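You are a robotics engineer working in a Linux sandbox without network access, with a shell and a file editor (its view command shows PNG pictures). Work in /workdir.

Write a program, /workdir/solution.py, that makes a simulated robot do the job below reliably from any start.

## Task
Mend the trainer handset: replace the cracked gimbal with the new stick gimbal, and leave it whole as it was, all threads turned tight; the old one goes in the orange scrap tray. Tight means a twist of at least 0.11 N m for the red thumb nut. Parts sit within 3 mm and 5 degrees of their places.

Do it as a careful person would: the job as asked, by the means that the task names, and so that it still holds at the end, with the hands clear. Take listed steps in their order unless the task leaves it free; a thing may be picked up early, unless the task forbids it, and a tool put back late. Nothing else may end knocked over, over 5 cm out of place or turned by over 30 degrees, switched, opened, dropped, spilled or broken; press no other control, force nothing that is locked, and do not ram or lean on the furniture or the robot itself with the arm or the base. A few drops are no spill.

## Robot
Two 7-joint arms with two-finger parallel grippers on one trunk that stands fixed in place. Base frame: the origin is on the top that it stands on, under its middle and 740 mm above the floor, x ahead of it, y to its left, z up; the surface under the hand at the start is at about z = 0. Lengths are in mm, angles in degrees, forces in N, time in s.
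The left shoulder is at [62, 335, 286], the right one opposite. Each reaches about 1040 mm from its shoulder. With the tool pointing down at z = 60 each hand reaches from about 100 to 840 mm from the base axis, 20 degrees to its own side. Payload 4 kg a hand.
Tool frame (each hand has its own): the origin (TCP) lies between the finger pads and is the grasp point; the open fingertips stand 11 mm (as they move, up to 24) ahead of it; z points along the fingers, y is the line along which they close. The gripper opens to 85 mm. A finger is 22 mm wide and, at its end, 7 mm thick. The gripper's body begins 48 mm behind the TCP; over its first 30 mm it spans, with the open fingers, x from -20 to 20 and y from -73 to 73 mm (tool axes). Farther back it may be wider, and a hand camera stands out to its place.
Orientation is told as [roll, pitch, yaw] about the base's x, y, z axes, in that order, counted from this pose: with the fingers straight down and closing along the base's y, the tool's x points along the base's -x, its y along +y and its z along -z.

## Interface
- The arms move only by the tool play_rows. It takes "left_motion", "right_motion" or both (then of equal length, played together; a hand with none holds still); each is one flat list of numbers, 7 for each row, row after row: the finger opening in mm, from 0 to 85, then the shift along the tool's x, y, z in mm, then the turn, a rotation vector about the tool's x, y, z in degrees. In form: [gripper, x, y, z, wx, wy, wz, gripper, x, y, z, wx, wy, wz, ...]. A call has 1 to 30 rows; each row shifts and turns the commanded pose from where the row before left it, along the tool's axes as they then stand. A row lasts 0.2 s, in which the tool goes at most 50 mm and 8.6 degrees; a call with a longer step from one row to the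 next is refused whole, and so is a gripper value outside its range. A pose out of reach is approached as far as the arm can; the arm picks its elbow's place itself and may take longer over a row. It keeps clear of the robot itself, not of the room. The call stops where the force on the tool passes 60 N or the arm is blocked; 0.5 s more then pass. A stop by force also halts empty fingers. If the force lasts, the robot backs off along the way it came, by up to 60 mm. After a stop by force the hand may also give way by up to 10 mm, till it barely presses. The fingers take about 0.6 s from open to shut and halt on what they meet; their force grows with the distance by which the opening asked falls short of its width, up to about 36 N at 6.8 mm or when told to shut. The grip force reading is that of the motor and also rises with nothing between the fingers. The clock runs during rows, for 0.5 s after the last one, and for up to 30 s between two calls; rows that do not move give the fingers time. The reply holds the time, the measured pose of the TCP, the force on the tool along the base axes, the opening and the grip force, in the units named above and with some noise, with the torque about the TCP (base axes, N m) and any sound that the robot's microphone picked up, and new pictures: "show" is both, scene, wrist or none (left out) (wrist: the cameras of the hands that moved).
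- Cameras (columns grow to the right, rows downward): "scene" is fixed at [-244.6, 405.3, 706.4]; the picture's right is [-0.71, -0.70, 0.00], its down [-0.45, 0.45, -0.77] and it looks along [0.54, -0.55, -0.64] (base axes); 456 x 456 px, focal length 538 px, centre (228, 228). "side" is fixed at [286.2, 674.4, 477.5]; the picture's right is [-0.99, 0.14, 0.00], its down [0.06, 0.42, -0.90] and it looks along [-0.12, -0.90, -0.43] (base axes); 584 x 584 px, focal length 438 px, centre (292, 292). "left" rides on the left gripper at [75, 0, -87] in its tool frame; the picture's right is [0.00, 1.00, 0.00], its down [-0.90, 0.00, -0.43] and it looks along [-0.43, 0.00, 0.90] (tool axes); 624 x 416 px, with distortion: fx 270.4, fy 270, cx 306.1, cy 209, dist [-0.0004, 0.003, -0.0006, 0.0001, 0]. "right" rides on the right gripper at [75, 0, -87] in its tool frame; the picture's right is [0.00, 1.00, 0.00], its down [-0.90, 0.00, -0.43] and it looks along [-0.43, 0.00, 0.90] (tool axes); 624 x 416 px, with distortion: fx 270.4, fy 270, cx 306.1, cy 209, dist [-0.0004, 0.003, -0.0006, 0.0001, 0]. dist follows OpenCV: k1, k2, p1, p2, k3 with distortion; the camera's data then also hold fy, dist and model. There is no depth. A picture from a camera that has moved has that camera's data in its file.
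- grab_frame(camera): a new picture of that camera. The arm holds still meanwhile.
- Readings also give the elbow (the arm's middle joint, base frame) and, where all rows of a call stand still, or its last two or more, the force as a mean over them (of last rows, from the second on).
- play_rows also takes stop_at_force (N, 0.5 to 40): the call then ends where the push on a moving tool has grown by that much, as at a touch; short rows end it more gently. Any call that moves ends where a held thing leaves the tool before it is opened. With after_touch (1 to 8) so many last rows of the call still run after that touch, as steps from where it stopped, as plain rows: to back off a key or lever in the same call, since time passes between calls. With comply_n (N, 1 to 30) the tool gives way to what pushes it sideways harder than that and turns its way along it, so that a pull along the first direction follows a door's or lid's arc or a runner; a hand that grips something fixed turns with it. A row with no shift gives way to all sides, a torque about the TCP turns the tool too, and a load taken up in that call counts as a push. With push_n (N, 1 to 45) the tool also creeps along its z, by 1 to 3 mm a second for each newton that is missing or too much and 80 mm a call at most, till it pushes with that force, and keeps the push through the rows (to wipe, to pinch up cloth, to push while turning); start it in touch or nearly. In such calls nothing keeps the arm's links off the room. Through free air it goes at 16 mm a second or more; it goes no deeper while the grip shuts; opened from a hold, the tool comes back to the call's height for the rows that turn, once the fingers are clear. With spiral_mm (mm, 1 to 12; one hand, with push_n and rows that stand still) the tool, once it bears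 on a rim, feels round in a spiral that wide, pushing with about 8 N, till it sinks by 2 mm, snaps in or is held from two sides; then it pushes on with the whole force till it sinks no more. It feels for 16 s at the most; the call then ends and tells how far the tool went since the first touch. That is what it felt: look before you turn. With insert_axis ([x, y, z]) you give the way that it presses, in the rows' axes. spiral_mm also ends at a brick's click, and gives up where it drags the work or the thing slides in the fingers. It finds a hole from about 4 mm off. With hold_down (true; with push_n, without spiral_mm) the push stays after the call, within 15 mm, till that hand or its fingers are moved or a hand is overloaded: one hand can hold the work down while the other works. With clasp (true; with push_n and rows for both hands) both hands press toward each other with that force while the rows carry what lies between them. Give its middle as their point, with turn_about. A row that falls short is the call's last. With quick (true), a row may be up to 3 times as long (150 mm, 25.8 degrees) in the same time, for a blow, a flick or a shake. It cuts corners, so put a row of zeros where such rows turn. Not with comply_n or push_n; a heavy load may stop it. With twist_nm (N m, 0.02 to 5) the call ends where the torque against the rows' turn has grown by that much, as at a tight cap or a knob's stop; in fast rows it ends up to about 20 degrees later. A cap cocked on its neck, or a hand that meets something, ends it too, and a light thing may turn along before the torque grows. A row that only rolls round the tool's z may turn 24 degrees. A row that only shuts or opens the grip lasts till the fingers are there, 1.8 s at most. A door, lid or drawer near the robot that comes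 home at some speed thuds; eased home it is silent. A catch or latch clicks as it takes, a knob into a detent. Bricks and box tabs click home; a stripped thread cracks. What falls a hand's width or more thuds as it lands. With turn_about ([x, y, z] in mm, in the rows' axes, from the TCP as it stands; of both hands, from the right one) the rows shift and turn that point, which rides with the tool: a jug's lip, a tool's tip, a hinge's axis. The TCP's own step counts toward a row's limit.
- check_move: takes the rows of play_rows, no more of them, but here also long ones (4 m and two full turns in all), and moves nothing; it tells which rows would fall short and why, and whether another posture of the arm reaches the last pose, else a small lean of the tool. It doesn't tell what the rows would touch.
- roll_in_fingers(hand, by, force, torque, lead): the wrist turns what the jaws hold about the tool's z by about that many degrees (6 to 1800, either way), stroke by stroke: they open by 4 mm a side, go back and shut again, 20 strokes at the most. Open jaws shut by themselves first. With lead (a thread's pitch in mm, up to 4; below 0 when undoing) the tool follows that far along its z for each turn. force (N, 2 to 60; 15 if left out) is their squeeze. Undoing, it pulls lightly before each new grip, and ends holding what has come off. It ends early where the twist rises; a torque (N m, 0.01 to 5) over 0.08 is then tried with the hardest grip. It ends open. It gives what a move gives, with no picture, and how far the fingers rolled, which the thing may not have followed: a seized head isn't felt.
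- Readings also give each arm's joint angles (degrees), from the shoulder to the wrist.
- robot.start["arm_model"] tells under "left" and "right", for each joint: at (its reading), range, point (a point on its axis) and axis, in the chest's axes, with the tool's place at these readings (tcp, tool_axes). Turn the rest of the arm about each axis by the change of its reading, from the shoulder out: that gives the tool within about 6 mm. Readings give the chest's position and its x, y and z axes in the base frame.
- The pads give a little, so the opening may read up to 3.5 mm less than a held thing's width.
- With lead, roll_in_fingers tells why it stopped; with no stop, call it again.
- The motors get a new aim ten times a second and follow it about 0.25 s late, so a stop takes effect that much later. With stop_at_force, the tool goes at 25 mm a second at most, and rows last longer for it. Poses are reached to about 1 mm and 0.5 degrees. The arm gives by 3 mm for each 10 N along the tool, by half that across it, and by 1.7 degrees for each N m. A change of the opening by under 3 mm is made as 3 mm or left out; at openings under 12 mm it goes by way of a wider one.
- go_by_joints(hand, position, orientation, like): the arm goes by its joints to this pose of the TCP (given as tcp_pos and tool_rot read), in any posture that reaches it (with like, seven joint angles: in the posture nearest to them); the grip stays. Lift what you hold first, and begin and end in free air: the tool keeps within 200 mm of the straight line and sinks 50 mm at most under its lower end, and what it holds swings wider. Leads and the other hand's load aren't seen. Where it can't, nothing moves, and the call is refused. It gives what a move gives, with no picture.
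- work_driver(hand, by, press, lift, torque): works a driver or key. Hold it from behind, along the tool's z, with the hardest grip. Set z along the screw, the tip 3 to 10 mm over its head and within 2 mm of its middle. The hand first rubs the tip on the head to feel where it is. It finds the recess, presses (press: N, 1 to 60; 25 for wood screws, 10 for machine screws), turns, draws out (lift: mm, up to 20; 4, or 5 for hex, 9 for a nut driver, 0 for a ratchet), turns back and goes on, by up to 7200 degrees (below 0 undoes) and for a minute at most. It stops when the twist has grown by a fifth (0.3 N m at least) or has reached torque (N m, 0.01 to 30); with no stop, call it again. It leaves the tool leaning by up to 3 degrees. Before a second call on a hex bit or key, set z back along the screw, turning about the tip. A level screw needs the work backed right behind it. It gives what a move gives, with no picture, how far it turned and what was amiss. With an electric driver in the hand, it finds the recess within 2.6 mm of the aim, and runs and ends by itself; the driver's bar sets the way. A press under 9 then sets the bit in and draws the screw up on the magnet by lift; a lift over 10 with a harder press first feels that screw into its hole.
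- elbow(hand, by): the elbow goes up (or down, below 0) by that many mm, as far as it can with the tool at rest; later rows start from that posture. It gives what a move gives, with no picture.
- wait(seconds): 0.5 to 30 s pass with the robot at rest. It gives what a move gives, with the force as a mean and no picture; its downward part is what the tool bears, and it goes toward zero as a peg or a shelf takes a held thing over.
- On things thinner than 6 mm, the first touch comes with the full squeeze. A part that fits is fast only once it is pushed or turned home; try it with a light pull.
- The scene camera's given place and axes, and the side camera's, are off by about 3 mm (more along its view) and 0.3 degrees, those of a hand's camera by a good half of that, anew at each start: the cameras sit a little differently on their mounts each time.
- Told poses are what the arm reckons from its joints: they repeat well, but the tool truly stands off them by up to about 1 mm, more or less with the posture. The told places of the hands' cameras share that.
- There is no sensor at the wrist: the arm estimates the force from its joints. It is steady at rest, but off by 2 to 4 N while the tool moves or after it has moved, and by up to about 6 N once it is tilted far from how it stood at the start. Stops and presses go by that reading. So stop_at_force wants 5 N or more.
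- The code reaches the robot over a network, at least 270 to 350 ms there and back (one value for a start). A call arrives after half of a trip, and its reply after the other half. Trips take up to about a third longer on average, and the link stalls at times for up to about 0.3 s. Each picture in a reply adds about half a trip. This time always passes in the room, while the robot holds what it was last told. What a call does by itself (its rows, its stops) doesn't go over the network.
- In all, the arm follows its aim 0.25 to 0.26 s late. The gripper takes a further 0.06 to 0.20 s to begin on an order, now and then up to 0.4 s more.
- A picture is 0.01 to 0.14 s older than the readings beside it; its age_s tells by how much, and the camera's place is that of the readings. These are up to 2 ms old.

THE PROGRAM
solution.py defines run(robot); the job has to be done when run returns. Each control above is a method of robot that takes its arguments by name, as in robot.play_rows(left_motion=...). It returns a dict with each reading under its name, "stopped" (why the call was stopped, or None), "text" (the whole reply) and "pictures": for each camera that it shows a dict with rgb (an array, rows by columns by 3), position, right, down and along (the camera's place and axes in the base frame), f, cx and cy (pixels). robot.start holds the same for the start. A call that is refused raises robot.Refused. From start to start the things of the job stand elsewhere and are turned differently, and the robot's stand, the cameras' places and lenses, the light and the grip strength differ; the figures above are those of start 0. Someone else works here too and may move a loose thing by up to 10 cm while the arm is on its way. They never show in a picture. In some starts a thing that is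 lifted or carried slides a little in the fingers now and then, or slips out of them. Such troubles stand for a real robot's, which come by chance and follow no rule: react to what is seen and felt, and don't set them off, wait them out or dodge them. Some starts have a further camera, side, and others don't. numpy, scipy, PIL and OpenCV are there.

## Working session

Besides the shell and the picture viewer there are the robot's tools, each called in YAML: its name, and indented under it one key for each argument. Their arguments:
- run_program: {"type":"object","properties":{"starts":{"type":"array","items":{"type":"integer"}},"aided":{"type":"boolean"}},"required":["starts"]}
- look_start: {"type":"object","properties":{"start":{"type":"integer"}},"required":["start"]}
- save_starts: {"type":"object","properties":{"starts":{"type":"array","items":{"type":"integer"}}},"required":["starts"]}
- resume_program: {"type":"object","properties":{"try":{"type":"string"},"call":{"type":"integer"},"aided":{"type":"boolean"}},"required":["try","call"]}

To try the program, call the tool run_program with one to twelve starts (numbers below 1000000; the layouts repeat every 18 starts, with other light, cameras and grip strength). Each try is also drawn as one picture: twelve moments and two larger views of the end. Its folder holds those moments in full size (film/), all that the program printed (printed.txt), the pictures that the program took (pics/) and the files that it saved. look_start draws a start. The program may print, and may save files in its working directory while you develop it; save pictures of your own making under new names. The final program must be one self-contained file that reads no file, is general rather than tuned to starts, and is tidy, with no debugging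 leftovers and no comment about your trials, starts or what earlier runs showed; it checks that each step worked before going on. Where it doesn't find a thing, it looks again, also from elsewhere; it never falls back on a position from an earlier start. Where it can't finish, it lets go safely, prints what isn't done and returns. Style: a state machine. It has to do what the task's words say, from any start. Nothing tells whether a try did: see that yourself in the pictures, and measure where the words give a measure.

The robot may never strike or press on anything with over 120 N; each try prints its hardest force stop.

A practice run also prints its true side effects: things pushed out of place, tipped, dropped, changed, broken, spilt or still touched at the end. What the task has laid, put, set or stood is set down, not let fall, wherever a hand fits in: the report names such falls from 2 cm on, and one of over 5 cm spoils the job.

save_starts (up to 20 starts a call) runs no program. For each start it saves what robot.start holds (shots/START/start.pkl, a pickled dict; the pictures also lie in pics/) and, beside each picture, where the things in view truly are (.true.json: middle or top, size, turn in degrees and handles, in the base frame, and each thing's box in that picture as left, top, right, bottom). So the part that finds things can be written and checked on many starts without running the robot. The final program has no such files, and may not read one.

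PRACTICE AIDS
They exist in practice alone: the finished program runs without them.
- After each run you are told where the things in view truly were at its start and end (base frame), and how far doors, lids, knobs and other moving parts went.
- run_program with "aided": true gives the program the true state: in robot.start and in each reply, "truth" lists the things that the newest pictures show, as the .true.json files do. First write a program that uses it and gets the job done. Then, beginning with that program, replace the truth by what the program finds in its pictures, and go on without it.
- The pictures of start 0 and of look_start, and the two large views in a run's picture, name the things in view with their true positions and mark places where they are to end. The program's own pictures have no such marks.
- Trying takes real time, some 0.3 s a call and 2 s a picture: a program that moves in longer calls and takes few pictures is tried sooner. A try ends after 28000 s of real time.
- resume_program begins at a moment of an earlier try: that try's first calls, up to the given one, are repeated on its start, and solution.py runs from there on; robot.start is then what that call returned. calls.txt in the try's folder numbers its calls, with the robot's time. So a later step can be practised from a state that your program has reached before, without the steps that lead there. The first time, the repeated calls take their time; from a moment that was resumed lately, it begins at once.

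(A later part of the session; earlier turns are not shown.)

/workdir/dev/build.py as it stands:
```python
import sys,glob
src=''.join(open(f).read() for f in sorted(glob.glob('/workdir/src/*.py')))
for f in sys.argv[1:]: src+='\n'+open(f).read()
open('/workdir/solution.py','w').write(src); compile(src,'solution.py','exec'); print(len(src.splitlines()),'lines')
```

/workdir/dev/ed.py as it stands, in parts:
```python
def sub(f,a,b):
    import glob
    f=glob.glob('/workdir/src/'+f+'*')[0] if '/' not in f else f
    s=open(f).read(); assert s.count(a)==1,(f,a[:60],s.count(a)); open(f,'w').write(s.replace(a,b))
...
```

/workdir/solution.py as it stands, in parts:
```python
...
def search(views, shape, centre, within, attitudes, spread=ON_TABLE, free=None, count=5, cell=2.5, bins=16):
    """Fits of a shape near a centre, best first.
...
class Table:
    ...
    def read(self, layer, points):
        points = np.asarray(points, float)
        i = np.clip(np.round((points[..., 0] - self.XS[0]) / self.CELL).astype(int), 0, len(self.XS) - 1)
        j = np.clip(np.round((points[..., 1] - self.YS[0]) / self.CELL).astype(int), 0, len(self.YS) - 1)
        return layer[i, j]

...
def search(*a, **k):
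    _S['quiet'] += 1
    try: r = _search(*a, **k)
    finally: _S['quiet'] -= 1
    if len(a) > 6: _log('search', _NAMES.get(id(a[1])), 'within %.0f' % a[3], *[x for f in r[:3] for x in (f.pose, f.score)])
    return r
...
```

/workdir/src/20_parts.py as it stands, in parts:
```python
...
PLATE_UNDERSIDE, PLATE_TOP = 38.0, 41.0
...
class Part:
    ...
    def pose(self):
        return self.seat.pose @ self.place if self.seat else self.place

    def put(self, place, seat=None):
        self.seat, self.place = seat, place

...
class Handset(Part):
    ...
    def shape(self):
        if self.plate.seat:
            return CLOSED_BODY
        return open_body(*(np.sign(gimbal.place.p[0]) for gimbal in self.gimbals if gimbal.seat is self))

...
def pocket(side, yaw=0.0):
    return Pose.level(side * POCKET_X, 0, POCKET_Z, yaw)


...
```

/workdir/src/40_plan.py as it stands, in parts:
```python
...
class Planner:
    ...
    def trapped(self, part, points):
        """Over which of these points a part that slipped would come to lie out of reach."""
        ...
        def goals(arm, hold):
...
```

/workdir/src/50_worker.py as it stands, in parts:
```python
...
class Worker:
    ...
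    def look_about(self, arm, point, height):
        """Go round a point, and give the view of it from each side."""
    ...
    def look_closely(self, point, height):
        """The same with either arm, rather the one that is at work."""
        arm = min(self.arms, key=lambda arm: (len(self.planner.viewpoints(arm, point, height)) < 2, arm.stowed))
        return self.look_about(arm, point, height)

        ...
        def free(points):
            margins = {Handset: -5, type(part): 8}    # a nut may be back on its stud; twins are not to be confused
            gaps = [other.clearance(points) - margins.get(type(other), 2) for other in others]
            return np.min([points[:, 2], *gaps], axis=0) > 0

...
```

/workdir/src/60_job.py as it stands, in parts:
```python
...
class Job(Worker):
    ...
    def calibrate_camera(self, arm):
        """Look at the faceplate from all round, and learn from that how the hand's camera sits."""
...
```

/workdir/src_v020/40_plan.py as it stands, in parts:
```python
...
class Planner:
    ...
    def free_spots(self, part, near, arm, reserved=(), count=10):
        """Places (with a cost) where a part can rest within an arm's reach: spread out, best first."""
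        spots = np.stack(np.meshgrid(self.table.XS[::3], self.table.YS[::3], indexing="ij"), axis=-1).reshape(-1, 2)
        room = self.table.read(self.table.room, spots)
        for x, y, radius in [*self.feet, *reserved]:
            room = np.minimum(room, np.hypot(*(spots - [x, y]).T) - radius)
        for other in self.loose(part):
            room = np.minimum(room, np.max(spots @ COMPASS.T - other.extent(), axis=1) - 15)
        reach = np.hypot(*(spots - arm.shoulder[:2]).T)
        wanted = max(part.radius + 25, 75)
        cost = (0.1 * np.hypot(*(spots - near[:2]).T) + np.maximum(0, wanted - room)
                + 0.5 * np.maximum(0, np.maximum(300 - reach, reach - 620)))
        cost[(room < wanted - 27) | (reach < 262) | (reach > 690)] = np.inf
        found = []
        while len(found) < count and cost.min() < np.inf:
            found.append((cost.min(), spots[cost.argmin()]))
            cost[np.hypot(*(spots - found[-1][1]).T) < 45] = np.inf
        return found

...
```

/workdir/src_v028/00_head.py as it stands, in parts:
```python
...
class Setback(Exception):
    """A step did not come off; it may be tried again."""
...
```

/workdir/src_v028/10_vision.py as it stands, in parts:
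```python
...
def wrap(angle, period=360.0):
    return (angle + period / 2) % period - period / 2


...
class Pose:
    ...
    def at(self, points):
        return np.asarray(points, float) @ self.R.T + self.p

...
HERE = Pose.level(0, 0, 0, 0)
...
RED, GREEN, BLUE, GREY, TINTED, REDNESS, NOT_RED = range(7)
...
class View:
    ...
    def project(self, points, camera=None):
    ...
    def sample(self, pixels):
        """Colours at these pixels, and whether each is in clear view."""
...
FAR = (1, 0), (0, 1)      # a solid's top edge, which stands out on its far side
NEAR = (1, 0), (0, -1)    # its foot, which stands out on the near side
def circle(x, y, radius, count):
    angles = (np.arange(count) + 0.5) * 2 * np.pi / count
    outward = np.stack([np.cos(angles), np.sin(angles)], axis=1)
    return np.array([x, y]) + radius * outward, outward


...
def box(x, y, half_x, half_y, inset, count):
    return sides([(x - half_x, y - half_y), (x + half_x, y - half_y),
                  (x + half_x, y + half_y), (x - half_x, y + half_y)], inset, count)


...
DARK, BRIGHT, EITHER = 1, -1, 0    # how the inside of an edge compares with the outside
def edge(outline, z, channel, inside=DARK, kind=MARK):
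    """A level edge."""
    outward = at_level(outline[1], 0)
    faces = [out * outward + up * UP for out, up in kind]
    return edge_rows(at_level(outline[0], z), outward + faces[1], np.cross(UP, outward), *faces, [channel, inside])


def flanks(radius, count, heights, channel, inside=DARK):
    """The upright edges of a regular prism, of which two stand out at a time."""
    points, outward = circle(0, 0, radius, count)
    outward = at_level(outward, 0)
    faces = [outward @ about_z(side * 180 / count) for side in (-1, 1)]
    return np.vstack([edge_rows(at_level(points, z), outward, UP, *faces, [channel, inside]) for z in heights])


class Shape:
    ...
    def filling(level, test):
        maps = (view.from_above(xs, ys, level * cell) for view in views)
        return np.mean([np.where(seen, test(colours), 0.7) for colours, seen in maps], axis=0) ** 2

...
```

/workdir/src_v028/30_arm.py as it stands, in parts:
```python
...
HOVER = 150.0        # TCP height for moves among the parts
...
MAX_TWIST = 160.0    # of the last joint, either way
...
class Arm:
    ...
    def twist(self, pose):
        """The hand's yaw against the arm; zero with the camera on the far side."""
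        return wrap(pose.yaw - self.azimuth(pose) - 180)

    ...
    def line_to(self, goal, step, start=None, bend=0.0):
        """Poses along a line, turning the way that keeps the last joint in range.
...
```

```bash
cd /workdir && cat src/50_worker*
```

```text
# ---------------------------------------------------------------- handling

SURE = 0.7           # share of a part's edges in view that must be found
LIKELY = 0.5         # the same, where the part is expected and is seen nowhere else
NUDGES = [(0, 0)] + [tuple(step) for radius, count in ((1.0, 6), (2.0, 10)) for step in circle(0, 0, radius, count)[0]]

# What is in the fingers, and how it looked in the hand's frame when it was gripped.
Load = collections.namedtuple("Load", "part arm hold looks")


def moved(before, after):
    return flat(after.p - before.p) > 15 or abs(wrap(after.yaw - before.yaw)) > 12


class Worker:
    """Finds, grips, carries and sets down parts."""

    def __init__(self, robot, parts):
        readings = dict(robot.start)
        self.arms = [Arm(robot, hand, readings) for hand in ("left", "right")]
        self.planner = Planner(self.arms, parts)
        self.overviews = []
        self.load = None

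    # empty hands

    def swing(self, arm, joints):
        arm.rise(HOVER)
        for posture in self.planner.way(arm, joints):
            arm.swing(posture)

    def stow(self, arm):
        if not arm.stowed:
            self.swing(arm, arm.stow_joints)
            arm.stowed = True

    def travel(self, arm, pose):
        """Bring an empty hand to a pose above the parts, with the other arm out of the way."""
        for other in self.arms:
            if other is not arm:
                self.stow(other)
        self.swing(arm, arm.posture(pose))

    # looking

    def look_round(self):
        """Look over the table with each hand, from near where it is and from high up."""
        middle = np.mean([point for arm in self.arms for point in (arm.shoulder, arm.home.p)], axis=0)
        for arm in self.arms:
            arm.rise(HIGH - 50)
        for arm in self.arms:
            inward = middle - arm.home.p
            point = arm.home.p + inward * min(1.0, 90 / flat(inward))
            for joints in (arm.posture(arm.facing([*point[:2], HIGH])), arm.stow_joints):
                arm.swing(joints)
                self.overviews.append(arm.look())
            arm.stowed = True
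        self.planner.map_table(self.overviews)

    def more_overviews(self, near):
        """Go from one lookout to the next, and give the view from each."""
        for arm, pose in self.planner.lookouts(near):
            with contextlib.suppress(NoWay):
                self.travel(arm, pose)
                self.overviews.append(arm.look())
                self.planner.map_table(self.overviews)
                yield self.overviews[-1]

    def look_about(self, arm, point, height):
        """Go round a point, and give the view of it from each side."""
        for pose in self.planner.viewpoints(arm, point, height):
            with contextlib.suppress(NoWay):
                self.travel(arm, pose)
                if arm.grip < 60:
                    arm.set_grip(85)
                yield arm.look()

    def look_closely(self, point, height):
        """The same with either arm, rather the one that is at work."""
        arm = min(self.arms, key=lambda arm: (len(self.planner.viewpoints(arm, point, height)) < 2, arm.stowed))
        return self.look_about(arm, point, height)

    def spot(self, part, views, near=None, within=600.0):
        """Search these views for a part that stands on the table; tells whether it is there."""
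        attitudes = [part.on_table(0, 0, yaw) for yaw in part.shape.yaws(part.pose.yaw if part.place else 0.0)]
        finds = [found for view in views
                 for found in search([view], part.shape, view.camera.p if near is None else near, within, attitudes)]
        known = part.place is not None and part.shape.period == 360
        for found in sorted(finds, key=lambda f: 0.05 * (known and abs(wrap(f.pose.yaw - part.pose.yaw)) > 90) - f.score):
            free = all(part.gap(other, found.pose) > -10 for other in self.planner.loose(part))
            on_table = self.planner.table.read(self.planner.table.room, found.pose.p) > -part.radius - 40
            if found.score > SURE and free and on_table:
                part.put(found.pose)
                return True
        return False

    def seek(self, part):
        near = part.pose.p if part.place else np.array([300.0, 0, 0])
        if not any(self.spot(part, [view]) for view in self.more_overviews(near)):
            raise Setback(f"the {part.name} is nowhere to be seen")

    def confirm(self, part, view):
        """Measure where a part is, or the part that it sits on; it has to be about where it was."""
        part = part.seat or part
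        expected = part.pose
        found = fit([view], part.shape, expected)
        if found.score > SURE or not self.spot(part, [view], expected.p, 140.0):
            if found.score < LIKELY:
                part.missing = True
                raise Setback(f"the {part.name} is not where it was")
            part.put(found.pose)
        if moved(expected, part.pose):
            part.strayed = part.pose @ expected.inverse() @ part.strayed
            raise Setback(f"the {part.name} has moved")

    def look_past_load(self):
        """A view of what lies beyond the load, once it is seen that the load has not slid."""
        part, arm, hold, looks = self.load
        view = arm.look()
        found = fit([view], part.shape, arm.pose @ looks, IN_HAND)
        points = part.shape.points
        slide = np.linalg.norm(view.project(found.pose.at(points)) - view.project((arm.pose @ looks).at(points)), axis=1)
        if found.score < 0.4 or np.mean(slide) > 4:
            raise Setback(f"the {part.name} has slid in the fingers")
        pose = arm.pose @ hold.inverse()
        view.hide(pose.at(part.hull), *map(pose.at, part.windows))
        return view

    # gripping and carrying

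    def approach(self, arm, part, hold):
        """Bring the open fingers down round a part, with two looks on the way unless it lies askew."""
        self.travel(arm, standoff(part.pose @ hold).at_height(HOVER))
        arm.set_grip(part.grasp.opening)
        for _ in range(2):
            if not part.fallen:
                self.confirm(part, arm.look())
            arm.creep(standoff(part.pose @ hold))
        arm.creep(part.pose @ hold)

    def grip(self, arm, part):
        arm.set_grip(0)
        if not self.feels(arm, part):
            raise Setback(f"the fingers missed the {part.name}")

    def feels(self, arm, part):
        return -5 < arm.opening - part.grasp.width < 3

    def take(self, arm, part, hold):
        """Note that a gripped part is now the load, and how it looks in the fingers."""
        looks = fit([arm.look()], part.shape, arm.pose @ hold.inverse(), IN_HAND).pose
        self.load = Load(part, arm, hold, arm.pose.inverse() @ looks)
        part.put(part.pose)

    def pick_up(self, part, plan):
        self.approach(plan.arm, part, plan.hold)
        self.grip(plan.arm, part)
        self.take(plan.arm, part, plan.hold)

    def load_pose(self):
        return self.load.arm.pose @ self.load.hold.inverse()

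    def carry(self, goal):
        """Lift the load clear and bring it over a goal."""
        part, arm, hold, _ = self.load
        way = self.planner.route(arm, part, hold, arm.aim @ hold.inverse(), goal)[1]
        arm.glide(way[0], step=6.0)
        arm.glide(*way[1:], step=25.0)
        if not self.feels(arm, part):
            raise Setback(f"the {part.name} is no longer in the fingers")

    def lower(self, goal):
        """Let the load down until it stands; tells how far above the goal that is."""
        _, arm, hold, _ = self.load
        height = np.inf
        for _ in range(4):
            arm.feel((goal @ hold).shifted(-5 * UP), 1.5, 6)
            height, before = self.load_pose().p[2] - goal.p[2], height
            if not self.feels(arm, self.load.part):
                raise Setback(f"the {self.load.part.name} is no longer in the fingers")
            if height < 1.2 or height > before - 0.8:
                break
        return height

    def release(self, place, seat=None):
        part, arm, _, _ = self.load
        arm.set_grip(part.grasp.opening)
        self.load = None
        part.put(place, seat)
        arm.glide(arm.aim.shifted(STANDOFF * UP), step=6.0)
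        arm.rise(HOVER)

    def set_down(self, goal):
        """Stand the load on the table, and see where it is."""
        part, arm, _, _ = self.load
        self.planner.shunned.append(goal.p)
        self.carry(goal)
        if self.lower(goal) > 10:
            raise Setback(f"something is in the way of the {part.name}")
        self.planner.shunned.pop()
        self.release(goal)
        if not part.fallen:
            self.confirm(part, arm.look())

    def park(self, near):
        """Stand the load on a free spot."""
        part, arm, hold, _ = self.load
        source = self.load_pose()
        spots = self.planner.free_spots(part, near, arm)
        plan = self.planner.plan(part, source, [hold], self.planner.resting(part, source, spots), [arm])
        if not plan:
            raise Setback(f"there is no room for the {part.name}")
        self.set_down(plan.goal)

    def bring_over(self, seat, place, height):
        """Bring the load to a height above its place on another part, with two looks on the way."""
        _, arm, hold, _ = self.load
        self.carry(seat.pose @ place)
        for _ in range(2):
            self.confirm(seat, self.look_past_load())
            arm.creep((seat.pose @ place @ hold).shifted(height * UP))

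    def insert(self, seat, place, depth):
        """Lower the load into a close fit of this depth, feeling round where it bears on the rim."""
        part, arm, hold, _ = self.load
        self.bring_over(seat, place, depth + 4)
        for x, y in NUDGES:
            goal = (seat.pose @ place).shifted([x, y, 0])
            if x or y:
                arm.creep((goal @ hold).shifted((depth + 4) * UP))
            if self.lower(goal) < 3.5:
                return
            arm.glide(arm.aim.at_height((goal @ hold).p[2] + depth + 4), step=4.0)
        raise Setback(f"the {part.name} does not go in")

    def fetch(self, part, holds, goals, arms, stager):
        """Take a part up, ready for one of its goals; where no grasp suits both ends, it is first put elsewhere."""
        planner = self.planner
        plan = planner.plan(part, part.pose, part.usable(holds), goals, arms)
        if not plan or plan.cost > 135:
            leg = planner.stopover(part, holds, goals, arms, stager)
            if leg and (not plan or leg.cost < plan.cost):
                self.pick_up(part, leg)
                self.set_down(leg.goal)
                plan = planner.plan(part, part.pose, holds, goals, arms)
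        if not plan:
            raise Setback(f"no arm can move the {part.name}")
        self.pick_up(part, plan)
        return plan

    # after a setback

    def free_hands(self):
        """Set down what is held, and draw the hands back."""
        if self.load:
            part, arm, _, _ = self.load
            arm.set_grip(0)
            if self.feels(arm, part):
                self.park(arm.pose.p)
            else:
                part.put(part.on_table(*self.load_pose().p[:2], self.load_pose().yaw))
                self.load, part.fallen = None, True
        for arm in self.arms:
            if arm.pose.p[2] < HOVER - 5:
                arm.set_grip(max(arm.grip, min(85.0, arm.opening + 12)))
                arm.rise(HOVER)

    def whereabouts(self, part):
        """Points near which a fallen part may lie, the likeliest first."""
        last_seen = part.pose
        yield from last_seen.p + np.vstack([HERE.p, at_level(circle(0, 0, 170, 6)[0], 0)])
        for view in self.more_overviews(last_seen.p):
            if self.spot(part, [view]):
                yield part.pose.p
        part.put(last_seen)

    def sightings(self, part, views, near, within):
        """Places near a point where a fallen part seems to lie, each with its best fit, the likeliest first."""
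        others = [other for other in self.planner.others(part) if not other.fallen]

        def free(points):
            margins = {Handset: -5, type(part): 8}    # a nut may be back on its stud; twins are not to be confused
            gaps = [other.clearance(points) - margins.get(type(other), 2) for other in others]
            return np.min([points[:, 2], *gaps], axis=0) > 0

        def likelihood(found):
            propped = any(other.clearance(found.pose.at(part.middle)[None]) < part.radius + 6 for other in others)
            at_rest = abs(part.height(found.pose)) < 3 and min(abs(found.pose.tilt - tilt) for tilt in part.rests) < 10
            return found.score - 0.15 * (not propped and not at_rest)

        finds = [found for shape, ways in (part.ways_to_lie() if views else ())
                 for found in search(views, shape, near, within, ways, IN_SPACE, free, 4 if within > 50 else 2)]
        places = []
        for found in sorted(finds, key=likelihood, reverse=True):
            middle = found.pose.at(part.middle)
            if part.height(found.pose) > -5 - views[0].doubt and all(flat(middle - other) > 25 for other, _ in places):
                places.append((middle, found))
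        return places

    def find_fallen(self, part):
        """Find a part that may lie any way: roughly at first, then from close by; gives the close views."""
        for near in self.whereabouts(part):
            wide = list(self.look_closely(near, HOVER + 50))
            if not part.tumbles and self.spot(part, wide, near, 110.0) and self.may_stay(part):
                return wide
            for middle, hint in self.sightings(part, wide, near, 110.0)[:2]:
                if hint.score < 0.4:
                    break
                close = list(self.look_closely(middle, HOVER))
                views = close if len(close) > 2 else close + wide
                for view, other in itertools.product(views, self.planner.others(part)):
                    for solid in () if other.fallen else other.standing_over(middle[2]):
                        view.hide(solid)
                for _, found in self.sightings(part, views, middle, 25.0)[:1]:
                    if found.score > 0.6:
                        part.put(part.resting_at(found.pose, 0) if part.height(found.pose) < 3 else found.pose)
                        return views
        raise Setback(f"the {part.name} is nowhere to be seen")

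    def may_stay(self, part):
        """Whether a fallen part can be left where it lies."""
        return part.stands_on_table() and all(part.gap(other) > 20 for other in self.planner.loose(part))

    def clear_round(self, part):
        """Slide the nearest thing away from a part that lies too close by it; tells whether that could be done."""
        planner = self.planner
        other = min(planner.loose(part), key=part.gap)
        if not other.grasp or part.gap(other) > 60 or part.height() > 3:
            return False
        poses = [other.pose.shifted([*shift, 0]) for distance in (50, 80) for shift in circle(0, 0, distance, 16)[0]]
        goals = [(-3 * other.gap(part, pose), pose) for pose in poses if planner.fits_in(other, pose)]
        holds = [hold for hold in other.usable(other.holds(LEANS)) if planner.leeway(other, hold) > 1.5]
        plan = planner.plan(other, other.pose, holds, lambda *_: goals, self.arms)
        if plan:
            self.approach(plan.arm, other, plan.hold)
            plan.arm.set_grip(0)
            plan.arm.glide(plan.goal @ plan.hold, step=5.0)
            self.free_hands()
            other.put(plan.goal)
            self.confirm(other, plan.arm.look())
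        return bool(plan)

    def retrieve(self, part):
        """Find a part that has fallen, and have it stand upright and free on the table."""
        part.fallen = True
        for _ in range(5):
            views = self.find_fallen(part)
            if self.may_stay(part):
                break
            plan = self.planner.rescue(part, 2.5, 230) or self.planner.rescue(part, 0.5, 300)
            if not plan and self.clear_round(part):
                continue
            plan = plan or self.planner.rescue(part, 0.5, np.inf)
            if not plan:
                break
            self.pick_up(part, plan)
            self.set_down(plan.goal)
        if not (part.seat or part.stands_on_table() and self.spot(part, views, part.pose.p, 40.0)):
            raise Setback(f"the {part.name} can't be stood up")
        part.fallen, part.grasp = False, type(part).grasp

    def recover(self):
        self.free_hands()
        for part in self.planner.parts:
            if part.fallen or part.missing and part.tumbles:
                self.retrieve(part)
            elif part.missing:
                self.seek(part)
            part.missing = False

    def let_go(self):
        """Put down what is held where it is, and leave it."""
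        if self.load:
            part = self.load.part
            self.lower(part.on_table(*self.load_pose().p[:2], self.load_pose().yaw))
            self.release(self.load_pose())
        self.free_hands()
```

```bash
cd /workdir && cat src/60_job*
```

```text
# ---------------------------------------------------------------- the job

class State(enum.Enum):
    SURVEY = "find the handset, the new gimbal and the scrap tray"
    MAKE_ROOM = "bring the handset within easy reach"
    INSPECT = "find the cracked gimbal"
    UNDO_NUTS = "take the thumb nuts off"
    LIFT_PLATE = "take the faceplate off"
    SCRAP_OLD = "put the cracked gimbal in the scrap tray"
    FIT_NEW = "fit the new gimbal"
    FIT_PLATE = "put the faceplate back"
    DO_UP_NUTS = "put the thumb nuts back and tighten them"
    PUT_BACK = "leave the handset where it was"
    CHECK = "check the work"
    DONE = "done"


AT_HANDSET = list(State)[2:9]
TRIES = 12           # for each state
EASY = 70.0          # workload under which the handset stays where it is
OTHER_ARM = 250.0    # cost of fitting a part with the arm whose camera may not be calibrated
STOP_TWIST = 0.14    # N m at which a stroke is broken off for a look
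THREAD_ENDS = 150.0  # degrees at either end of a thread, where a nut is turned by small steps
SMALL_STEP = 11.0


class Job(Worker):
    """The state machine: each state does one step, checks it and names the next."""

    def __init__(self, robot):
        self.old, self.good, self.new = gimbals = [Gimbal(f"{kind} gimbal") for kind in ("cracked", "sound", "new")]
        self.plate, self.tray = Plate("faceplate"), Tray("scrap tray")
        self.handset = Handset("handset", self.plate, gimbals)
        self.nuts, self.studs = [Nut("thumb nut"), Nut("thumb nut")], [stud(-1), stud(1)]
        super().__init__(robot, [self.handset, self.plate, self.tray, *gimbals, *self.nuts])
        for part, place in zip((self.plate, self.old, self.good, *self.nuts), (HERE, pocket(1), pocket(-1), *self.studs)):
            part.put(place, self.handset)
        self.turns = dict.fromkeys(self.nuts, 0.0)    # degrees by which each is undone
        self.tight = set()
        self.main = None            # the arm that works on the handset
        self.cracked_side = None
        self.origin = None          # where the handset was found

    def run(self):
        state, setbacks, shaken = State.SURVEY, collections.Counter(), False
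        while state is not State.DONE and setbacks[state] < TRIES:
            try:
                if shaken:
                    self.recover()
                    state = State.MAKE_ROOM if state in AT_HANDSET and self.workload(self.main) == np.inf else state
                shaken = False
                state = getattr(self, state.name.lower())()
            except Setback as setback:
                print(f"{state.name}: {setback}")
                setbacks[state] += 1
                shaken = True
        if state is State.DONE:
            print("The handset is mended.")
        else:
            self.give_up(state)

    def give_up(self, state):
        try:
            self.let_go()
        except Setback as setback:
            print(f"While letting go: {setback}")
        steps = list(State)
        print("Not done:", "; ".join(step.value for step in steps[steps.index(state):-1]))

    # states

    def survey(self):
        if not self.planner.table:
            self.look_round()
        for part in (self.handset, self.tray, self.new):
            if not part.place and not self.spot(part, self.overviews):
                self.seek(part)
        self.planner.map_table(self.overviews)
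        self.origin = self.handset.pose
        return State.MAKE_ROOM

    def make_room(self):
        whole = any(nut.seat and self.turns[nut] < THREAD / 2 for nut in self.nuts)
        if whole and min(map(self.workload, self.arms)) > EASY:
            goal = self.easier_place()
            if goal:
                self.move_handset(goal)
        views = self.more_overviews(self.handset.pose.p)
        while True:
            costs = {arm: self.workload(arm) + self.errands(arm) for arm in self.arms}
            self.main = min(costs, key=costs.get)
            if costs[self.main] < np.inf:
                return State.INSPECT
            if not next(views, None):
                raise Setback("neither arm has the room to work on the handset")

    def inspect(self):
        views = self.calibrate_camera(self.main)
        if not self.cracked_side:
            marks = {side: np.median([damage(view, self.handset.pose @ pocket(side)) for view in views])
                     for side in (-1, 1)}
            side = max(marks, key=marks.get)
            if marks[side] < 1.5 * marks[-side] + 0.02:
                raise Setback("it is not clear which gimbal is cracked")
            self.cracked_side, self.old.place, self.good.place = side, pocket(side), pocket(-side)
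        return State.UNDO_NUTS

    def undo_nuts(self):
        for nut in self.nuts:
            if nut.seat:
                plan = self.plate_plan(self.main)
                self.planner.booked = {self.plate: plan.goal.p} if plan else {}
                self.tight.discard(nut)
                self.unscrew(nut)
                self.park(nut.pose.p)
        return State.LIFT_PLATE

    def lift_plate(self):
        if self.plate.seat:
            plan = self.plate_plan(self.main)
            if not plan:
                raise Setback("there is no room for the faceplate")
            self.planner.booked = {}
            self.pick_up(self.plate, plan)
            self.set_down(plan.goal)
        return State.SCRAP_OLD

    def scrap_old(self):
        old, tray = self.old, self.tray

        def goals(arm, hold):
            return [(0, tray.pose @ Pose.level(0, 0, TRAY_FLOOR, yaw)) for yaw in range(0, 360, 45)]

        if old.seat is not tray:
            for view in itertools.islice(self.look_closely(tray.pose.p, HOVER + 50), 1):
                self.confirm(tray, view)
            plan = self.fetch(old, old.holds(LEANS), goals, self.arms, self.main)
            place = tray.pose.inverse() @ plan.goal
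            self.bring_over(tray, place, 32)
            if self.lower(tray.pose @ place) > 10:
                raise Setback("the cracked gimbal does not go down into the tray")
            self.leave(plan.arm, tray, place, 12)
        return State.FIT_NEW

    def fit_new(self):
        if not self.new.seat:
            self.fit_part(self.new, lambda hold: [pocket(self.cracked_side, yaw - hold.yaw) for yaw in (0, 180)],
                          POCKET_DEPTH)
        return State.FIT_PLATE

    def fit_plate(self):
        if not self.plate.seat:
            self.fit_part(self.plate, lambda hold: [HERE], STUD_TOP - PLATE_UNDERSIDE)
        return State.DO_UP_NUTS

    def do_up_nuts(self):
        for nut, place in zip(self.nuts, self.studs):
            if not nut.seat:
                self.start_nut(nut, place)
            if nut not in self.tight:
                self.tighten(nut)
                self.tight.add(nut)
        return State.PUT_BACK

    def put_back(self):
        goal = self.handset.strayed @ self.origin
        if flat(goal.p - self.handset.pose.p) > 30 or abs(wrap(goal.yaw - self.handset.pose.yaw)) > 20:
            self.move_handset(goal)
        return State.CHECK

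    def check(self):
        views = list(self.look_about(self.main, self.handset.pose.p, HOVER + 25))
        for part in (self.plate, *self.nuts):
            if not self.sits(part, views, 2.5):
                raise Setback(f"the {part.name} does not sit in its place")
        for arm in self.arms:
            self.stow(arm)
        return State.DONE

    # where to work

    def workload(self, arm):
        """The strain of doing all the work on the handset, where it is, with one arm."""
        planner, pose = self.planner, self.handset.pose
        lifted = pose.shifted((self.good.pose.p[2] + self.good.top + HEADROOM - PLATE_UNDERSIDE) * UP)
        cost = min(max(planner.visit(arm, pose @ hold), planner.strain(arm, lifted @ hold, load=(self.plate, hold)))
                   for hold in self.plate.holds())
        for side in (-1, 1):
            cost += min(planner.visit(arm, pose @ pocket(side) @ self.old.hold(yaw)) for yaw in (0, 180))
            point = (pose @ stud(side) @ self.nuts[0].hold(0)).p
            stroke = cost < np.inf and planner.stroke(arm, point)
            if not stroke:
                return np.inf
            cost += planner.visit(arm, arm.facing(point, stroke.middle)) + 35 * (140 / stroke.half - 1)
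        return cost

    def errands(self, arm):
        """The strain for an arm of putting the faceplate aside, and of going to the new gimbal and to the tray."""
        plan = self.plate_plan(arm)
        return (0.5 * plan.cost if plan else np.inf) + sum(
            min(25, *(self.planner.visit(arm, part.pose @ hold) for hold in self.new.holds()))
            for part in (self.new, self.tray))

    def easier_place(self):
        """A pose near the handset's own where the work on it is easier."""
        handset, found = self.handset, self.handset.pose
        least, best = min(map(self.workload, self.arms)) - 25, None
        for distance in (20, 40, 60, 85, 110, 140):
            for shift, turn in itertools.product(circle(0, 0, distance, 12)[0], (0, -25, 25)):
                pose = found.shifted([*shift, 0]).turned(turn)
                if self.planner.fits_in(handset, pose):
                    handset.put(pose)
                    cost = min(map(self.workload, self.arms)) + 0.4 * distance + 0.5 * abs(turn)
                    least, best = min((least, best), (cost, pose), key=lambda option: option[0])
            if least < EASY:
                break
        handset.put(found)
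        return best

    def move_handset(self, goal):
        handset = self.handset
        plan = self.planner.plan(handset, handset.pose, handset.holds(LEANS), lambda *_: [(0, goal)], self.arms)
        if not plan:
            raise Setback("no arm can move the handset")
        self.pick_up(handset, plan)
        self.set_down(goal)

    def plate_plan(self, arm):
        planner, plate = self.planner, self.plate
        goals = planner.resting(plate, plate.pose, planner.free_spots(plate, plate.pose.p, arm))
        return planner.plan(plate, plate.pose, plate.holds(), goals, [arm])

    # measuring and fitting

    def calibrate_camera(self, arm):
        """Look at the faceplate from all round, and learn from that how the hand's camera sits."""
        part = self.plate.seat or self.plate
        views = list(self.look_about(arm, part.pose.p, HOVER))
        for view in views:
            self.confirm(part, view)
        if len(views) > 1:
            arm.mount, pose = calibrate(views, part.shape, part.pose)
            part.put(pose)
        return views

    def sits(self, part, views, within):
        """Whether a part is seen in its place on another, with no point of it too high."""
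        self.confirm(part, views[-1])
        shape = DIAL if isinstance(part, Gimbal) else part.shape
        found = fit(views, shape, part.pose, IN_SPACE if part is self.plate else (1, 1, 5, 0, 0, 0))
        return found.score > LIKELY and np.max(found.pose.at(part.hull)[:, 2] - part.pose.at(part.hull)[:, 2]) < within

    def leave(self, arm, seat, place, within):
        """Let go of the load in its place on another part, and see that it sits there."""
        part = self.load.part
        self.release(place, seat)
        if not self.sits(part, [arm.look()], within):
            part.put(part.pose)
            part.fallen = True
            raise Setback(f"the {part.name} does not sit in its place")

    def fit_part(self, part, places, depth):
        """Fit a part to the handset at one of places(hold), with the main arm if that can get it there."""
        handset = self.handset

        def goals(arm, hold):
            return [(0 if arm is self.main else OTHER_ARM, handset.pose @ place) for place in places(hold)]

        plan = self.fetch(part, part.holds(), goals, self.arms, self.main)
        place = handset.pose.inverse() @ plan.goal
        self.insert(handset, place, depth)
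        self.leave(plan.arm, handset, place, 2.5)

    # parts that have fallen

    def retrieve(self, part):
        for arm in self.arms:
            if part.tumbles and arm.mount is None and len(self.planner.viewpoints(arm, self.plate.pose.p, HOVER)) > 2:
                with contextlib.suppress(Setback):
                    self.calibrate_camera(arm)
        super().retrieve(part)

    def may_stay(self, part):
        place = self.tray.pose.inverse() @ part.pose
        if part is self.old and np.abs(place.at(part.hull)[:, :2]).max() < 60 and part.height() < TRAY_FLOOR + 5:
            part.put(place, self.tray)
        return bool(part.seat) or super().may_stay(part)

    # the thumb nuts

    def nut_stroke(self, nut, pose):
        stroke = self.planner.stroke(self.main, (pose @ nut.hold(0)).p)
        if not stroke:
            raise Setback("there is no room to turn a thumb nut")
        return stroke

    def at_nut(self, nut, twist):
        return self.main.facing((nut.pose @ nut.hold(0)).p, twist)

    def regrip(self, nut, twist):
        """Take a new grip, at this twist, on a nut that is on its stud."""
        arm = self.main
        if np.linalg.norm(self.at_nut(nut, 0).p - arm.pose.p) > 8:
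            self.approach(arm, nut, nut.pose.inverse() @ self.at_nut(nut, self.nut_stroke(nut, nut.pose).middle))
        else:
            arm.set_grip(nut.grasp.opening)
            self.confirm(nut, arm.look())
        there = self.at_nut(nut, arm.twist(arm.aim))
        if flat(there.p - arm.aim.p) > 2.5 or abs(there.p[2] - arm.aim.p[2]) > 1 or arm.aim.tilt > 0.5:
            arm.creep(there)
        if abs(twist - arm.twist(arm.aim)) > 1:
            arm.roll(twist - arm.twist(arm.aim))
        self.grip(arm, nut)

    def count_turn(self, nut, angle):
        self.turns[nut] += angle
        nut.place = nut.place.at_height(PLATE_TOP + np.clip(self.turns[nut], 0, THREAD) * PITCH / 360)

    def turned_along(self, nut, angle):
        """Look how far the handset went along as a nut was turned by this angle."""
        view, before = self.main.look(), self.handset.pose
        for turn in np.arange(0, min(abs(angle), 40) + 12, 4) * np.sign(angle):
            found = fit([view], CLOSED_BODY, nut.pose.turned(turn) @ nut.place.inverse())
            if found.score > SURE:
                self.handset.put(found.pose)
                return wrap(found.pose.yaw - before.yaw) * np.sign(angle)
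        raise Setback("the handset is not where it was")

    def drive(self, nut, until):
        """Turn a nut, stroke by stroke, until it is undone by so many degrees.

        Ends early, and tells so, where the nut binds: then the whole handset turns along,
        or the nut's corners force the jaws apart.
        """
        arm, way = self.main, np.sign(until - self.turns[nut])
        middle, half = self.nut_stroke(nut, nut.pose)
        room = 0
        while way * (until - self.turns[nut]) > 1:
            if room < SMALL_STEP / 2:
                self.regrip(nut, middle - way * half)
                room, narrowest = 2 * half, arm.opening
            to_end = THREAD - self.turns[nut] if way > 0 else self.turns[nut]
            angle = way * min(room, max(to_end - THREAD_ENDS, SMALL_STEP))
            climb = way * np.clip(to_end, 0, abs(angle)) * PITCH / 360
            turned, stopped = arm.roll(angle, climb, **({"twist_nm": STOP_TWIST} if abs(angle) > 20 else {}))
            self.count_turn(nut, turned)
            room, narrowest = room - max(abs(turned), 3), min(narrowest, arm.opening)
            if not self.feels(arm, nut):
                room = 0
            elif stopped or to_end < THREAD_ENDS + SMALL_STEP:
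                if self.turned_along(nut, angle) > 3 or arm.opening > narrowest + 0.8:
                    return True
        return False

    def unscrew(self, nut):
        """Turn a nut off its thread, and end with it in the fingers."""
        arm = self.main
        for _ in range(6):
            bound = self.drive(nut, max(THREAD + THREAD_ENDS, self.turns[nut]) + 90)
            if bound and self.turns[nut] < THREAD / 2:
                self.count_turn(nut, arm.roll(25, push_n=20)[0])
                continue
            gripped, hold = arm.aim, nut.hold(arm.aim.yaw - nut.pose.yaw)
            arm.glide(gripped.shifted(7 * UP), step=2.0)
            plate = fit([arm.look()], CLOSED_BODY, self.handset.pose, IN_SPACE)
            if self.feels(arm, nut) and plate.score > SURE and plate.pose.at(nut.place.p * [1, 1, 0])[2] < 2.5:
                self.take(arm, nut, hold)
                return
            arm.set_grip(0 if self.feels(arm, nut) else nut.grasp.opening)
            arm.glide(gripped, step=2.0)
        raise Setback("a thumb nut does not come off")

    def start_nut(self, nut, place):
        """Set a nut on its stud and catch the thread."""
        arm, handset = self.main, self.handset
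        place = place.at_height(THREAD_TOP)
        stroke = self.nut_stroke(nut, handset.pose @ place)
        hand = arm.facing((handset.pose @ place @ nut.hold(0)).p, stroke.middle)
        plan = self.fetch(nut, nut.holds(), lambda _, hold: [(0, hand @ hold.inverse())], [arm], arm)
        place = handset.pose.inverse() @ plan.goal
        self.insert(handset, place, STUD_TOP - THREAD_TOP)
        self.load, self.turns[nut] = None, THREAD
        nut.put(place, handset)
        self.count_turn(nut, arm.roll(-min(stroke.half, 40), push_n=4)[0])

    def tighten(self, nut):
        """Run a nut down until it has bound twice; binding takes about twice the twist asked."""
        arm = self.main
        for _ in range(2):
            if not self.drive(nut, min(self.turns[nut], 0) - THREAD / 2) or self.turns[nut] > THREAD / 3:
                raise Setback("a thumb nut does not come down")
        arm.set_grip(nut.grasp.opening)
        nut.place = nut.place.at_height(PLATE_TOP)
        arm.creep(arm.aim.shifted(STANDOFF * UP))
        if not self.sits(nut, [arm.look()], 2.5):
            raise Setback("a thumb nut does not sit on the faceplate")


def run(robot):
    Job(robot).run()
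```

```bash
cd /workdir && cp -r src src_v031 && cat dev/ed.py && cat > dev/unused.py <<'E'
import ast,sys,re,collections
src=open('/workdir/solution.py').read(); t=ast.parse(src)
loads=collections.Counter()
for n in ast.walk(t):
    if isinstance(n,ast.Name) and isinstance(n.ctx,ast.Load): loads[n.id]+=1
    if isinstance(n,ast.Attribute) and isinstance(n.ctx,ast.Load): loads[n.attr]+=1
for n in ast.walk(t):
    if isinstance(n,(ast.FunctionDef,ast.ClassDef)) and not loads[n.name] and not n.name.startswith('__'): print('def',n.name,n.lineno)
    if isinstance(n,ast.Name) and isinstance(n.ctx,ast.Store) and not loads[n.id] and n.id!='_': print('name',n.id,n.lineno)
    if isinstance(n,ast.Attribute) and isinstance(n.ctx,ast.Store) and not loads[n.attr]: print('attr',n.attr,n.lineno)
    if isinstance(n,(ast.Import,ast.ImportFrom)):
        for a in n.names:
            if not loads[(a.asname or a.name).split('.')[0]]: print('import',a.name)
for f in ast.walk(t):
    if isinstance(f,ast.FunctionDef):
        used={n.id for n in ast.walk(f) if isinstance(n,ast.Name) and isinstance(n.ctx,ast.Load)}
        st={n.id for n in ast.walk(f) if isinstance(n,ast.Name) and isinstance(n.ctx,ast.Store)}|{a.arg for a in f.args.args}
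        u=st-used-{'self','_'}
        if u: print('local',f.name,f.lineno,u)
import builtins
defined={n.id for n in ast.walk(t) if isinstance(n,ast.Name) and isinstance(n.ctx,ast.Store)}|{n.name for n in ast.walk(t) if isinstance(n,(ast.FunctionDef,ast.ClassDef))}|{n.arg for n in ast.walk(t) if isinstance(n,ast.arg)}|{(a.asname or a.name).split('.')[0] for n in ast.walk(t) if isinstance(n,(ast.Import,ast.ImportFrom)) for a in n.names}|set(dir(builtins))|{n.name for n in ast.walk(t) if isinstance(n,ast.ExceptHandler)}
print('undefined',{n.id for n in ast.walk(t) if isinstance(n,ast.Name)}-defined)
for i,l in enumerate(src.splitlines(),1):
    if len(l)>120: print('long',i,len(l))
    if re.search(r'\b(trial|start \d|run \d|debug|layout|truth|open\(|imwrite|pickle)',l): print('word',i,l)
E
python dev/build.py && python dev/unused.py
```

```text
def sub(f,a,b):
    import glob
    f=glob.glob('/workdir/src/'+f+'*')[0] if '/' not in f else f
    s=open(f).read(); assert s.count(a)==1,(f,a[:60],s.count(a)); open(f,'w').write(s.replace(a,b))
def cut(f,a,b,new):
    import glob
    f=glob.glob('/workdir/src/'+f+'*')[0] if '/' not in f else f
    s=open(f).read(); i=s.index(a); j=s.index(b,i+1) if b else len(s); open(f,'w').write(s[:i]+new+s[j:])
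2143 lines
def survey 1815
def make_room 1825
def inspect 1840
def undo_nuts 1851
def lift_plate 1861
def scrap_old 1871
def fit_new 1888
def fit_plate 1894
def do_up_nuts 1899
def put_back 1908
def check 1914
local goals 1874 {'hold', 'arm'}
undefined set()
long 120 123
long 345 123
long 476 124
long 484 123
long 549 121
long 570 133
long 783 121
long 970 123
long 1059 121
long 1148 121
long 1184 122
long 1313 123
long 1453 122
long 1486 121
long 1779 122
```

```bash
cd /workdir && for n in 120 345 476 484 549 570 783 970 1059 1148 1184 1313 1453 1486 1779; do sed -n "${n},$((n+1))p" solution.py; echo --; done
```

```text
    48: [(.185, .085), (.245, .085), (.31, .14), (.39, .26), (.60, .30), (1.2, .80), (.19, .95), (.215, .45), (.165, .22)],
    85: [(.335, .13), (.42, .13), (.52, .21), (.65, .35), (.89, .40), (1.2, .68), (.27, .95), (.44, .50), (.32, .27)],
--
    pixels, along, out = view.project(pose.at([shape.points, shape.points + shape.tangents, shape.points + shape.outward]))
    normals = across(along - pixels, out - pixels)
--
            total *= 0.5 + np.mean([filling(level, test)[i:i + size, j:j + size] for i, j, level in cells.tolist()], axis=0)
        total *= room(round(attitudes[index].at(shape.middle)[2] / cell)) / (len(rows) + 10)
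--
        reach = np.clip(round(0.25 * shape.radius * views[0].focal[0] / np.linalg.norm(views[0].camera.p - guess.p)), 4, 9)
        rough = [fit(views, shape, guess @ guise, spread, (reach, 4)) for guise in shape.guises]
--
    edge(box(0, 0, 5.4, 13.3, 3, 4), 58, GREY, DARK, FAR), edge(box(0, 0, 5.2, 13.5, 3, 4), PLATE_TOP, GREY, DARK, NEAR))
PLATE = Shape(360, *PLATE_EDGES, guises=tilted([0], (0, 180)))
--
    edge(circle(0, 0, 5.5, 24), 0, NOT_RED, DARK, NEAR), flanks(11, 12, (6.5, 9, 11.5), NOT_RED), flanks(5.5, 12, (1, 2.5), NOT_RED),
    edge(circle(0, 0, 2.3, 16), 14, RED), edge(circle(0, 0, 2.3, 16), 0, RED, kind=UNDERMARK),
--
    (-80, 0, 98, 22), (-58, 28, 152, 22), (-58, -28, 152, 22), (0, 0, 170, 48), (0, 0, 240, 48), (0, 0, 310, 52)], float)
MAST = [((0, 0, 0), (0, 0, 40), 52), ((-90, 0, 95), (60, 0, 95), 30), ((0, 0, 100), (-170, 0, 800), 25),
--
        poses = [self.aim] + [pose for ends in zip((self.aim, *way), way) for pose in self.line_to(ends[1], step, ends[0])]
        stopped = self.play(poses[1:], **options)
--
        brightness = np.bincount(labels.ravel(), view.sample(pixels)[0][..., GREY].ravel()) / np.bincount(labels.ravel())
        kept = np.flatnonzero((touching > 20) & large)
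--
        if elbows[0] is None or abs(arm.twist(pose)) > MAX_TWIST or (wrist - elbows[0]) @ pose.R[:, 2] > 0.38 * arm.fore:
            return -np.inf, 0, 0
--
            middles = [t for t in sorted(twists, key=abs) if abs(t) + half <= 150 and free[abs(twists - t) <= half].all()]
            if middles:
--
        room, over_things = self.table.read(self.table.room, spots), 8 * distance * self.trapped(part, tracks).mean(axis=0)
        booked = [(*point[:2], other.radius) for other, point in self.booked.items() if other is not part]
--
        for found in sorted(finds, key=lambda f: 0.05 * (known and abs(wrap(f.pose.yaw - part.pose.yaw)) > 90) - f.score):
            free = all(part.gap(other, found.pose) > -10 for other in self.planner.loose(part))
--
        slide = np.linalg.norm(view.project(found.pose.at(points)) - view.project((arm.pose @ looks).at(points)), axis=1)
        if found.score < 0.4 or np.mean(slide) > 4:
--
        for part, place in zip((self.plate, self.old, self.good, *self.nuts), (HERE, pocket(1), pocket(-1), *self.studs)):
            part.put(place, self.handset)
--
```

```bash
cd /workdir && python - <<'E'
exec(open('dev/ed.py').read())
sub('10','''    48: [(.185, .085), (.245, .085), (.31, .14), (.39, .26), (.60, .30), (1.2, .80), (.19, .95), (.215, .45), (.165, .22)],
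''','''    48: [(.185, .085), (.245, .085), (.31, .14), (.39, .26), (.6, .3), (1.2, .8), (.19, .95), (.215, .45), (.165, .22)],
''')
sub('10','''    pixels, along, out = view.project(pose.at([shape.points, shape.points + shape.tangents, shape.points + shape.outward]))
''','''    probes = [shape.points, shape.points + shape.tangents, shape.points + shape.outward]
    pixels, along, out = view.project(pose.at(probes))
''')
sub('10','''            total *= 0.5 + np.mean([filling(level, test)[i:i + size, j:j + size] for i, j, level in cells.tolist()], axis=0)
''','''            shares = [filling(level, test)[i:i + size, j:j + size] for i, j, level in cells.tolist()]
            total *= 0.5 + np.mean(shares, axis=0)
''')
sub('10','''        reach = np.clip(round(0.25 * shape.radius * views[0].focal[0] / np.linalg.norm(views[0].camera.p - guess.p)), 4, 9)
''','''        distance = np.linalg.norm(views[0].camera.p - guess.p)
        reach = np.clip(round(0.25 * shape.radius * views[0].focal[0] / distance), 4, 9)
''')
sub('20','''    edge(box(0, 0, 5.4, 13.3, 3, 4), 58, GREY, DARK, FAR), edge(box(0, 0, 5.2, 13.5, 3, 4), PLATE_TOP, GREY, DARK, NEAR))
''','''    edge(box(0, 0, 5.4, 13.3, 3, 4), 58, GREY, DARK, FAR),
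    edge(box(0, 0, 5.2, 13.5, 3, 4), PLATE_TOP, GREY, DARK, NEAR))
''')
sub('20','''    edge(circle(0, 0, 5.5, 24), 0, NOT_RED, DARK, NEAR), flanks(11, 12, (6.5, 9, 11.5), NOT_RED), flanks(5.5, 12, (1, 2.5), NOT_RED),
''','''    edge(circle(0, 0, 5.5, 24), 0, NOT_RED, DARK, NEAR),
    flanks(11, 12, (6.5, 9, 11.5), NOT_RED), flanks(5.5, 12, (1, 2.5), NOT_RED),
''')
sub('30','''    (-80, 0, 98, 22), (-58, 28, 152, 22), (-58, -28, 152, 22), (0, 0, 170, 48), (0, 0, 240, 48), (0, 0, 310, 52)], float)
''','''    (-80, 0, 98, 22), (-58, 28, 152, 22), (-58, -28, 152, 22), (0, 0, 170, 48), (0, 0, 240, 48), (0, 0, 310, 52)],
    float)
''')
sub('30','''        poses = [self.aim] + [pose for ends in zip((self.aim, *way), way) for pose in self.line_to(ends[1], step, ends[0])]
''','''        legs = zip((self.aim, *way), way)
        poses = [self.aim] + [pose for start, goal in legs for pose in self.line_to(goal, step, start)]
''')
sub('40','''        brightness = np.bincount(labels.ravel(), view.sample(pixels)[0][..., GREY].ravel()) / np.bincount(labels.ravel())
''','''        grey = view.sample(pixels)[0][..., GREY]
        brightness = np.bincount(labels.ravel(), grey.ravel()) / np.bincount(labels.ravel())
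''')
sub('40','''        if elbows[0] is None or abs(arm.twist(pose)) > MAX_TWIST or (wrist - elbows[0]) @ pose.R[:, 2] > 0.38 * arm.fore:
            return -np.inf, 0, 0
''','''        if (elbows[0] is None or abs(arm.twist(pose)) > MAX_TWIST
                or (wrist - elbows[0]) @ pose.R[:, 2] > 0.38 * arm.fore):
            return -np.inf, 0, 0
''')
sub('40','''            middles = [t for t in sorted(twists, key=abs) if abs(t) + half <= 150 and free[abs(twists - t) <= half].all()]
''','''            middles = [twist for twist in sorted(twists, key=abs)
                       if abs(twist) + half <= 150 and free[abs(twists - twist) <= half].all()]
''')
sub('40','''        room, over_things = self.table.read(self.table.room, spots), 8 * distance * self.trapped(part, tracks).mean(axis=0)
''','''        room = self.table.read(self.table.room, spots)
        over_things = 8 * distance * self.trapped(part, tracks).mean(axis=0)
''')
sub('50','''        known = part.place is not None and part.shape.period == 360
        for found in sorted(finds, key=lambda f: 0.05 * (known and abs(wrap(f.pose.yaw - part.pose.yaw)) > 90) - f.score):
''','''        known = part.place is not None and part.shape.period == 360

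        def doubt(found):
            turned_round = known and abs(wrap(found.pose.yaw - part.pose.yaw)) > 90
            return 0.05 * turned_round - found.score

        for found in sorted(finds, key=doubt):
''')
sub('50','''        points = part.shape.points
        slide = np.linalg.norm(view.project(found.pose.at(points)) - view.project((arm.pose @ looks).at(points)), axis=1)
        if found.score < 0.4 or np.mean(slide) > 4:
''','''        now, before = (view.project(pose.at(part.shape.points)) for pose in (found.pose, arm.pose @ looks))
        if found.score < 0.4 or np.mean(np.linalg.norm(now - before, axis=1)) > 4:
''')
sub('60','''        for part, place in zip((self.plate, self.old, self.good, *self.nuts), (HERE, pocket(1), pocket(-1), *self.studs)):
            part.put(place, self.handset)
''','''        places = HERE, pocket(1), pocket(-1), *self.studs
        for part, place in zip((self.plate, self.old, self.good, *self.nuts), places):
            part.put(place, self.handset)
''')
# guards
sub('60','''        views = self.calibrate_camera(self.main)
        if not self.cracked_side:
''','''        views = self.calibrate_camera(self.main)
        if not views:
            raise Setback("there is no room to look at the handset")
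        if not self.cracked_side:
''')
sub('60','''        views = list(self.look_about(self.main, self.handset.pose.p, HOVER + 25))
        for part''','''        point, height = self.handset.pose.p, HOVER + 25
        views = list(self.look_about(self.main, point, height)) or list(self.look_closely(point, height + 50))
        if not views:
            raise Setback("there is no room to look at the handset")
        for part''')
sub('60','''        def goals(arm, hold):
            return [(0, tray.pose @''','''        def goals(*_):
            return [(0, tray.pose @''')
E
python dev/build.py && python dev/unused.py | grep -v '^def'; sed -n 1,40p dev/t_plan.py
```

```text
2164 lines
undefined set()
exec(open('/workdir/dev/v.py').read())
class Fake:
    def __init__(s,n): s.start=pickle.load(open(f'/workdir/shots/{n}/start.pkl','rb'))
def fp(p): return f'{p.arm.hand[0]} c{p.cost:.0f} lean{p.hold.tilt:.0f} {p.goal.p[:2].round()}' if p else 'NONE'
def info(j,p,part):
    pl=j.planner; way=pl.route(p.arm,part,p.hold,part.pose,p.goal)[1]
    return '(r%.0f e%.0f)'%(min(pl.gaps(p.arm,w,load=(part,p.hold))[1] for w in way),pl.table.elbow_room(p.arm.elbow_track(p.arm.posture(part.pose@p.hold),way)))
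class Dry(Job):
    def look_round(s):
        s.overviews=[v for v in survey_views(s.n) if 'left' in v.name or 'right' in v.name]; s.planner.map_table(s.overviews)
        for a in s.arms: a.stowed=True
    def more_overviews(s,near): s.out+=f' MORE{len(s.planner.lookouts(near))}'; return iter(())
    def pick_up(s,part,plan):
        s.out+=f' | {part.name[:4]} '+fp(plan); s.held=part; s.out+=info(s,plan,part); part.put(part.pose)
        for a in s.arms: a.stowed=a is not plan.arm
    def set_down(s,goal): s.held.put(goal)
ims=[]
for n in (list(map(int,sys.argv[1:])) or LAY):
    t0=time.time(); j=Dry(Fake(n)); j.n=n; j.out=str(n); pl=j.planner; H=j.handset
    try:
        j.survey(); j.out+=f' w{np.round([j.workload(a) for a in j.arms])}'
        j.make_room(); j.out+=f' main {j.main.hand} w{j.workload(j.main):.0f} y{wrap(H.pose.yaw-j.origin.yaw):.0f}'
        for a in j.arms: a.stowed=a is not j.main
        j.out+=' vp'+''.join(str(len(pl.viewpoints(a,q.pose.p,h))) for a,q,h in ((j.main,H,HOVER),(j.main,H,HOVER+25),(j.arms[0],j.tray,200),(j.arms[1],j.tray,200)))
        for nut in j.nuts:
            st=j.nut_stroke(nut,nut.pose); j.out+=f' {st.middle:.0f}/{st.half:.0f}'; hold=nut.pose.inverse()@j.at_nut(nut,st.middle); nut.put(nut.pose)
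            pl.booked={j.plate:j.plate_plan(j.main).goal.p}
            p=pl.plan(nut,nut.pose,[hold],pl.resting(nut,nut.pose,pl.free_spots(nut,nut.pose.p,j.main)),[j.main]); j.out+=' c%.0f'%p.cost+info(j,p,nut)+'@'+str((H.pose.inverse()@p.goal).p[:2].round()); nut.put(p.goal)
        j.lift_plate()
        old,new,tray=j.old,j.new,j.tray
        p=j.fetch(old,old.holds(LEANS),lambda *_:[(0, tray.pose @ Pose.level(0, 0, TRAY_FLOOR, yaw)) for yaw in range(0, 360, 45)],j.arms,j.main); old.put(tray.pose.inverse()@p.goal,tray)
        j.cracked_side=1; j.insert=j.leave=lambda *a:None; j.fit_new(); j.fit_plate()
    except Setback as e: j.out+=' !! '+str(e)
    print(j.out,'%.0fs'%(time.time()-t0))
    tb=pl.table; im=np.dstack([(tb.room>0)*120+(tb.indoors>0)*50]*3).astype(np.uint8)
    for part,c in zip(pl.parts,((0,0,255),(255,255,255),(255,128,0),(0,0,0),(0,0,0),(0,255,0),(255,0,0),(255,0,0))):
        if part.place: cv2.polylines(im,[cv2.convexHull(np.array([tb.cell(q)[::-1] for q in part.pose.at(part.hull)]))],True,c,1)
    for d in pl.feet: cv2.circle(im,tb.cell(d)[::-1],9,(255,255,0),1)
    im=np.ascontiguousarray(im[::-1,::-1][30:-30,30:-30]); cv2.putText(im,str(n),(3,14),0,.5,(255,255,0)); ims.append(im)
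sheet(ims,5)
```

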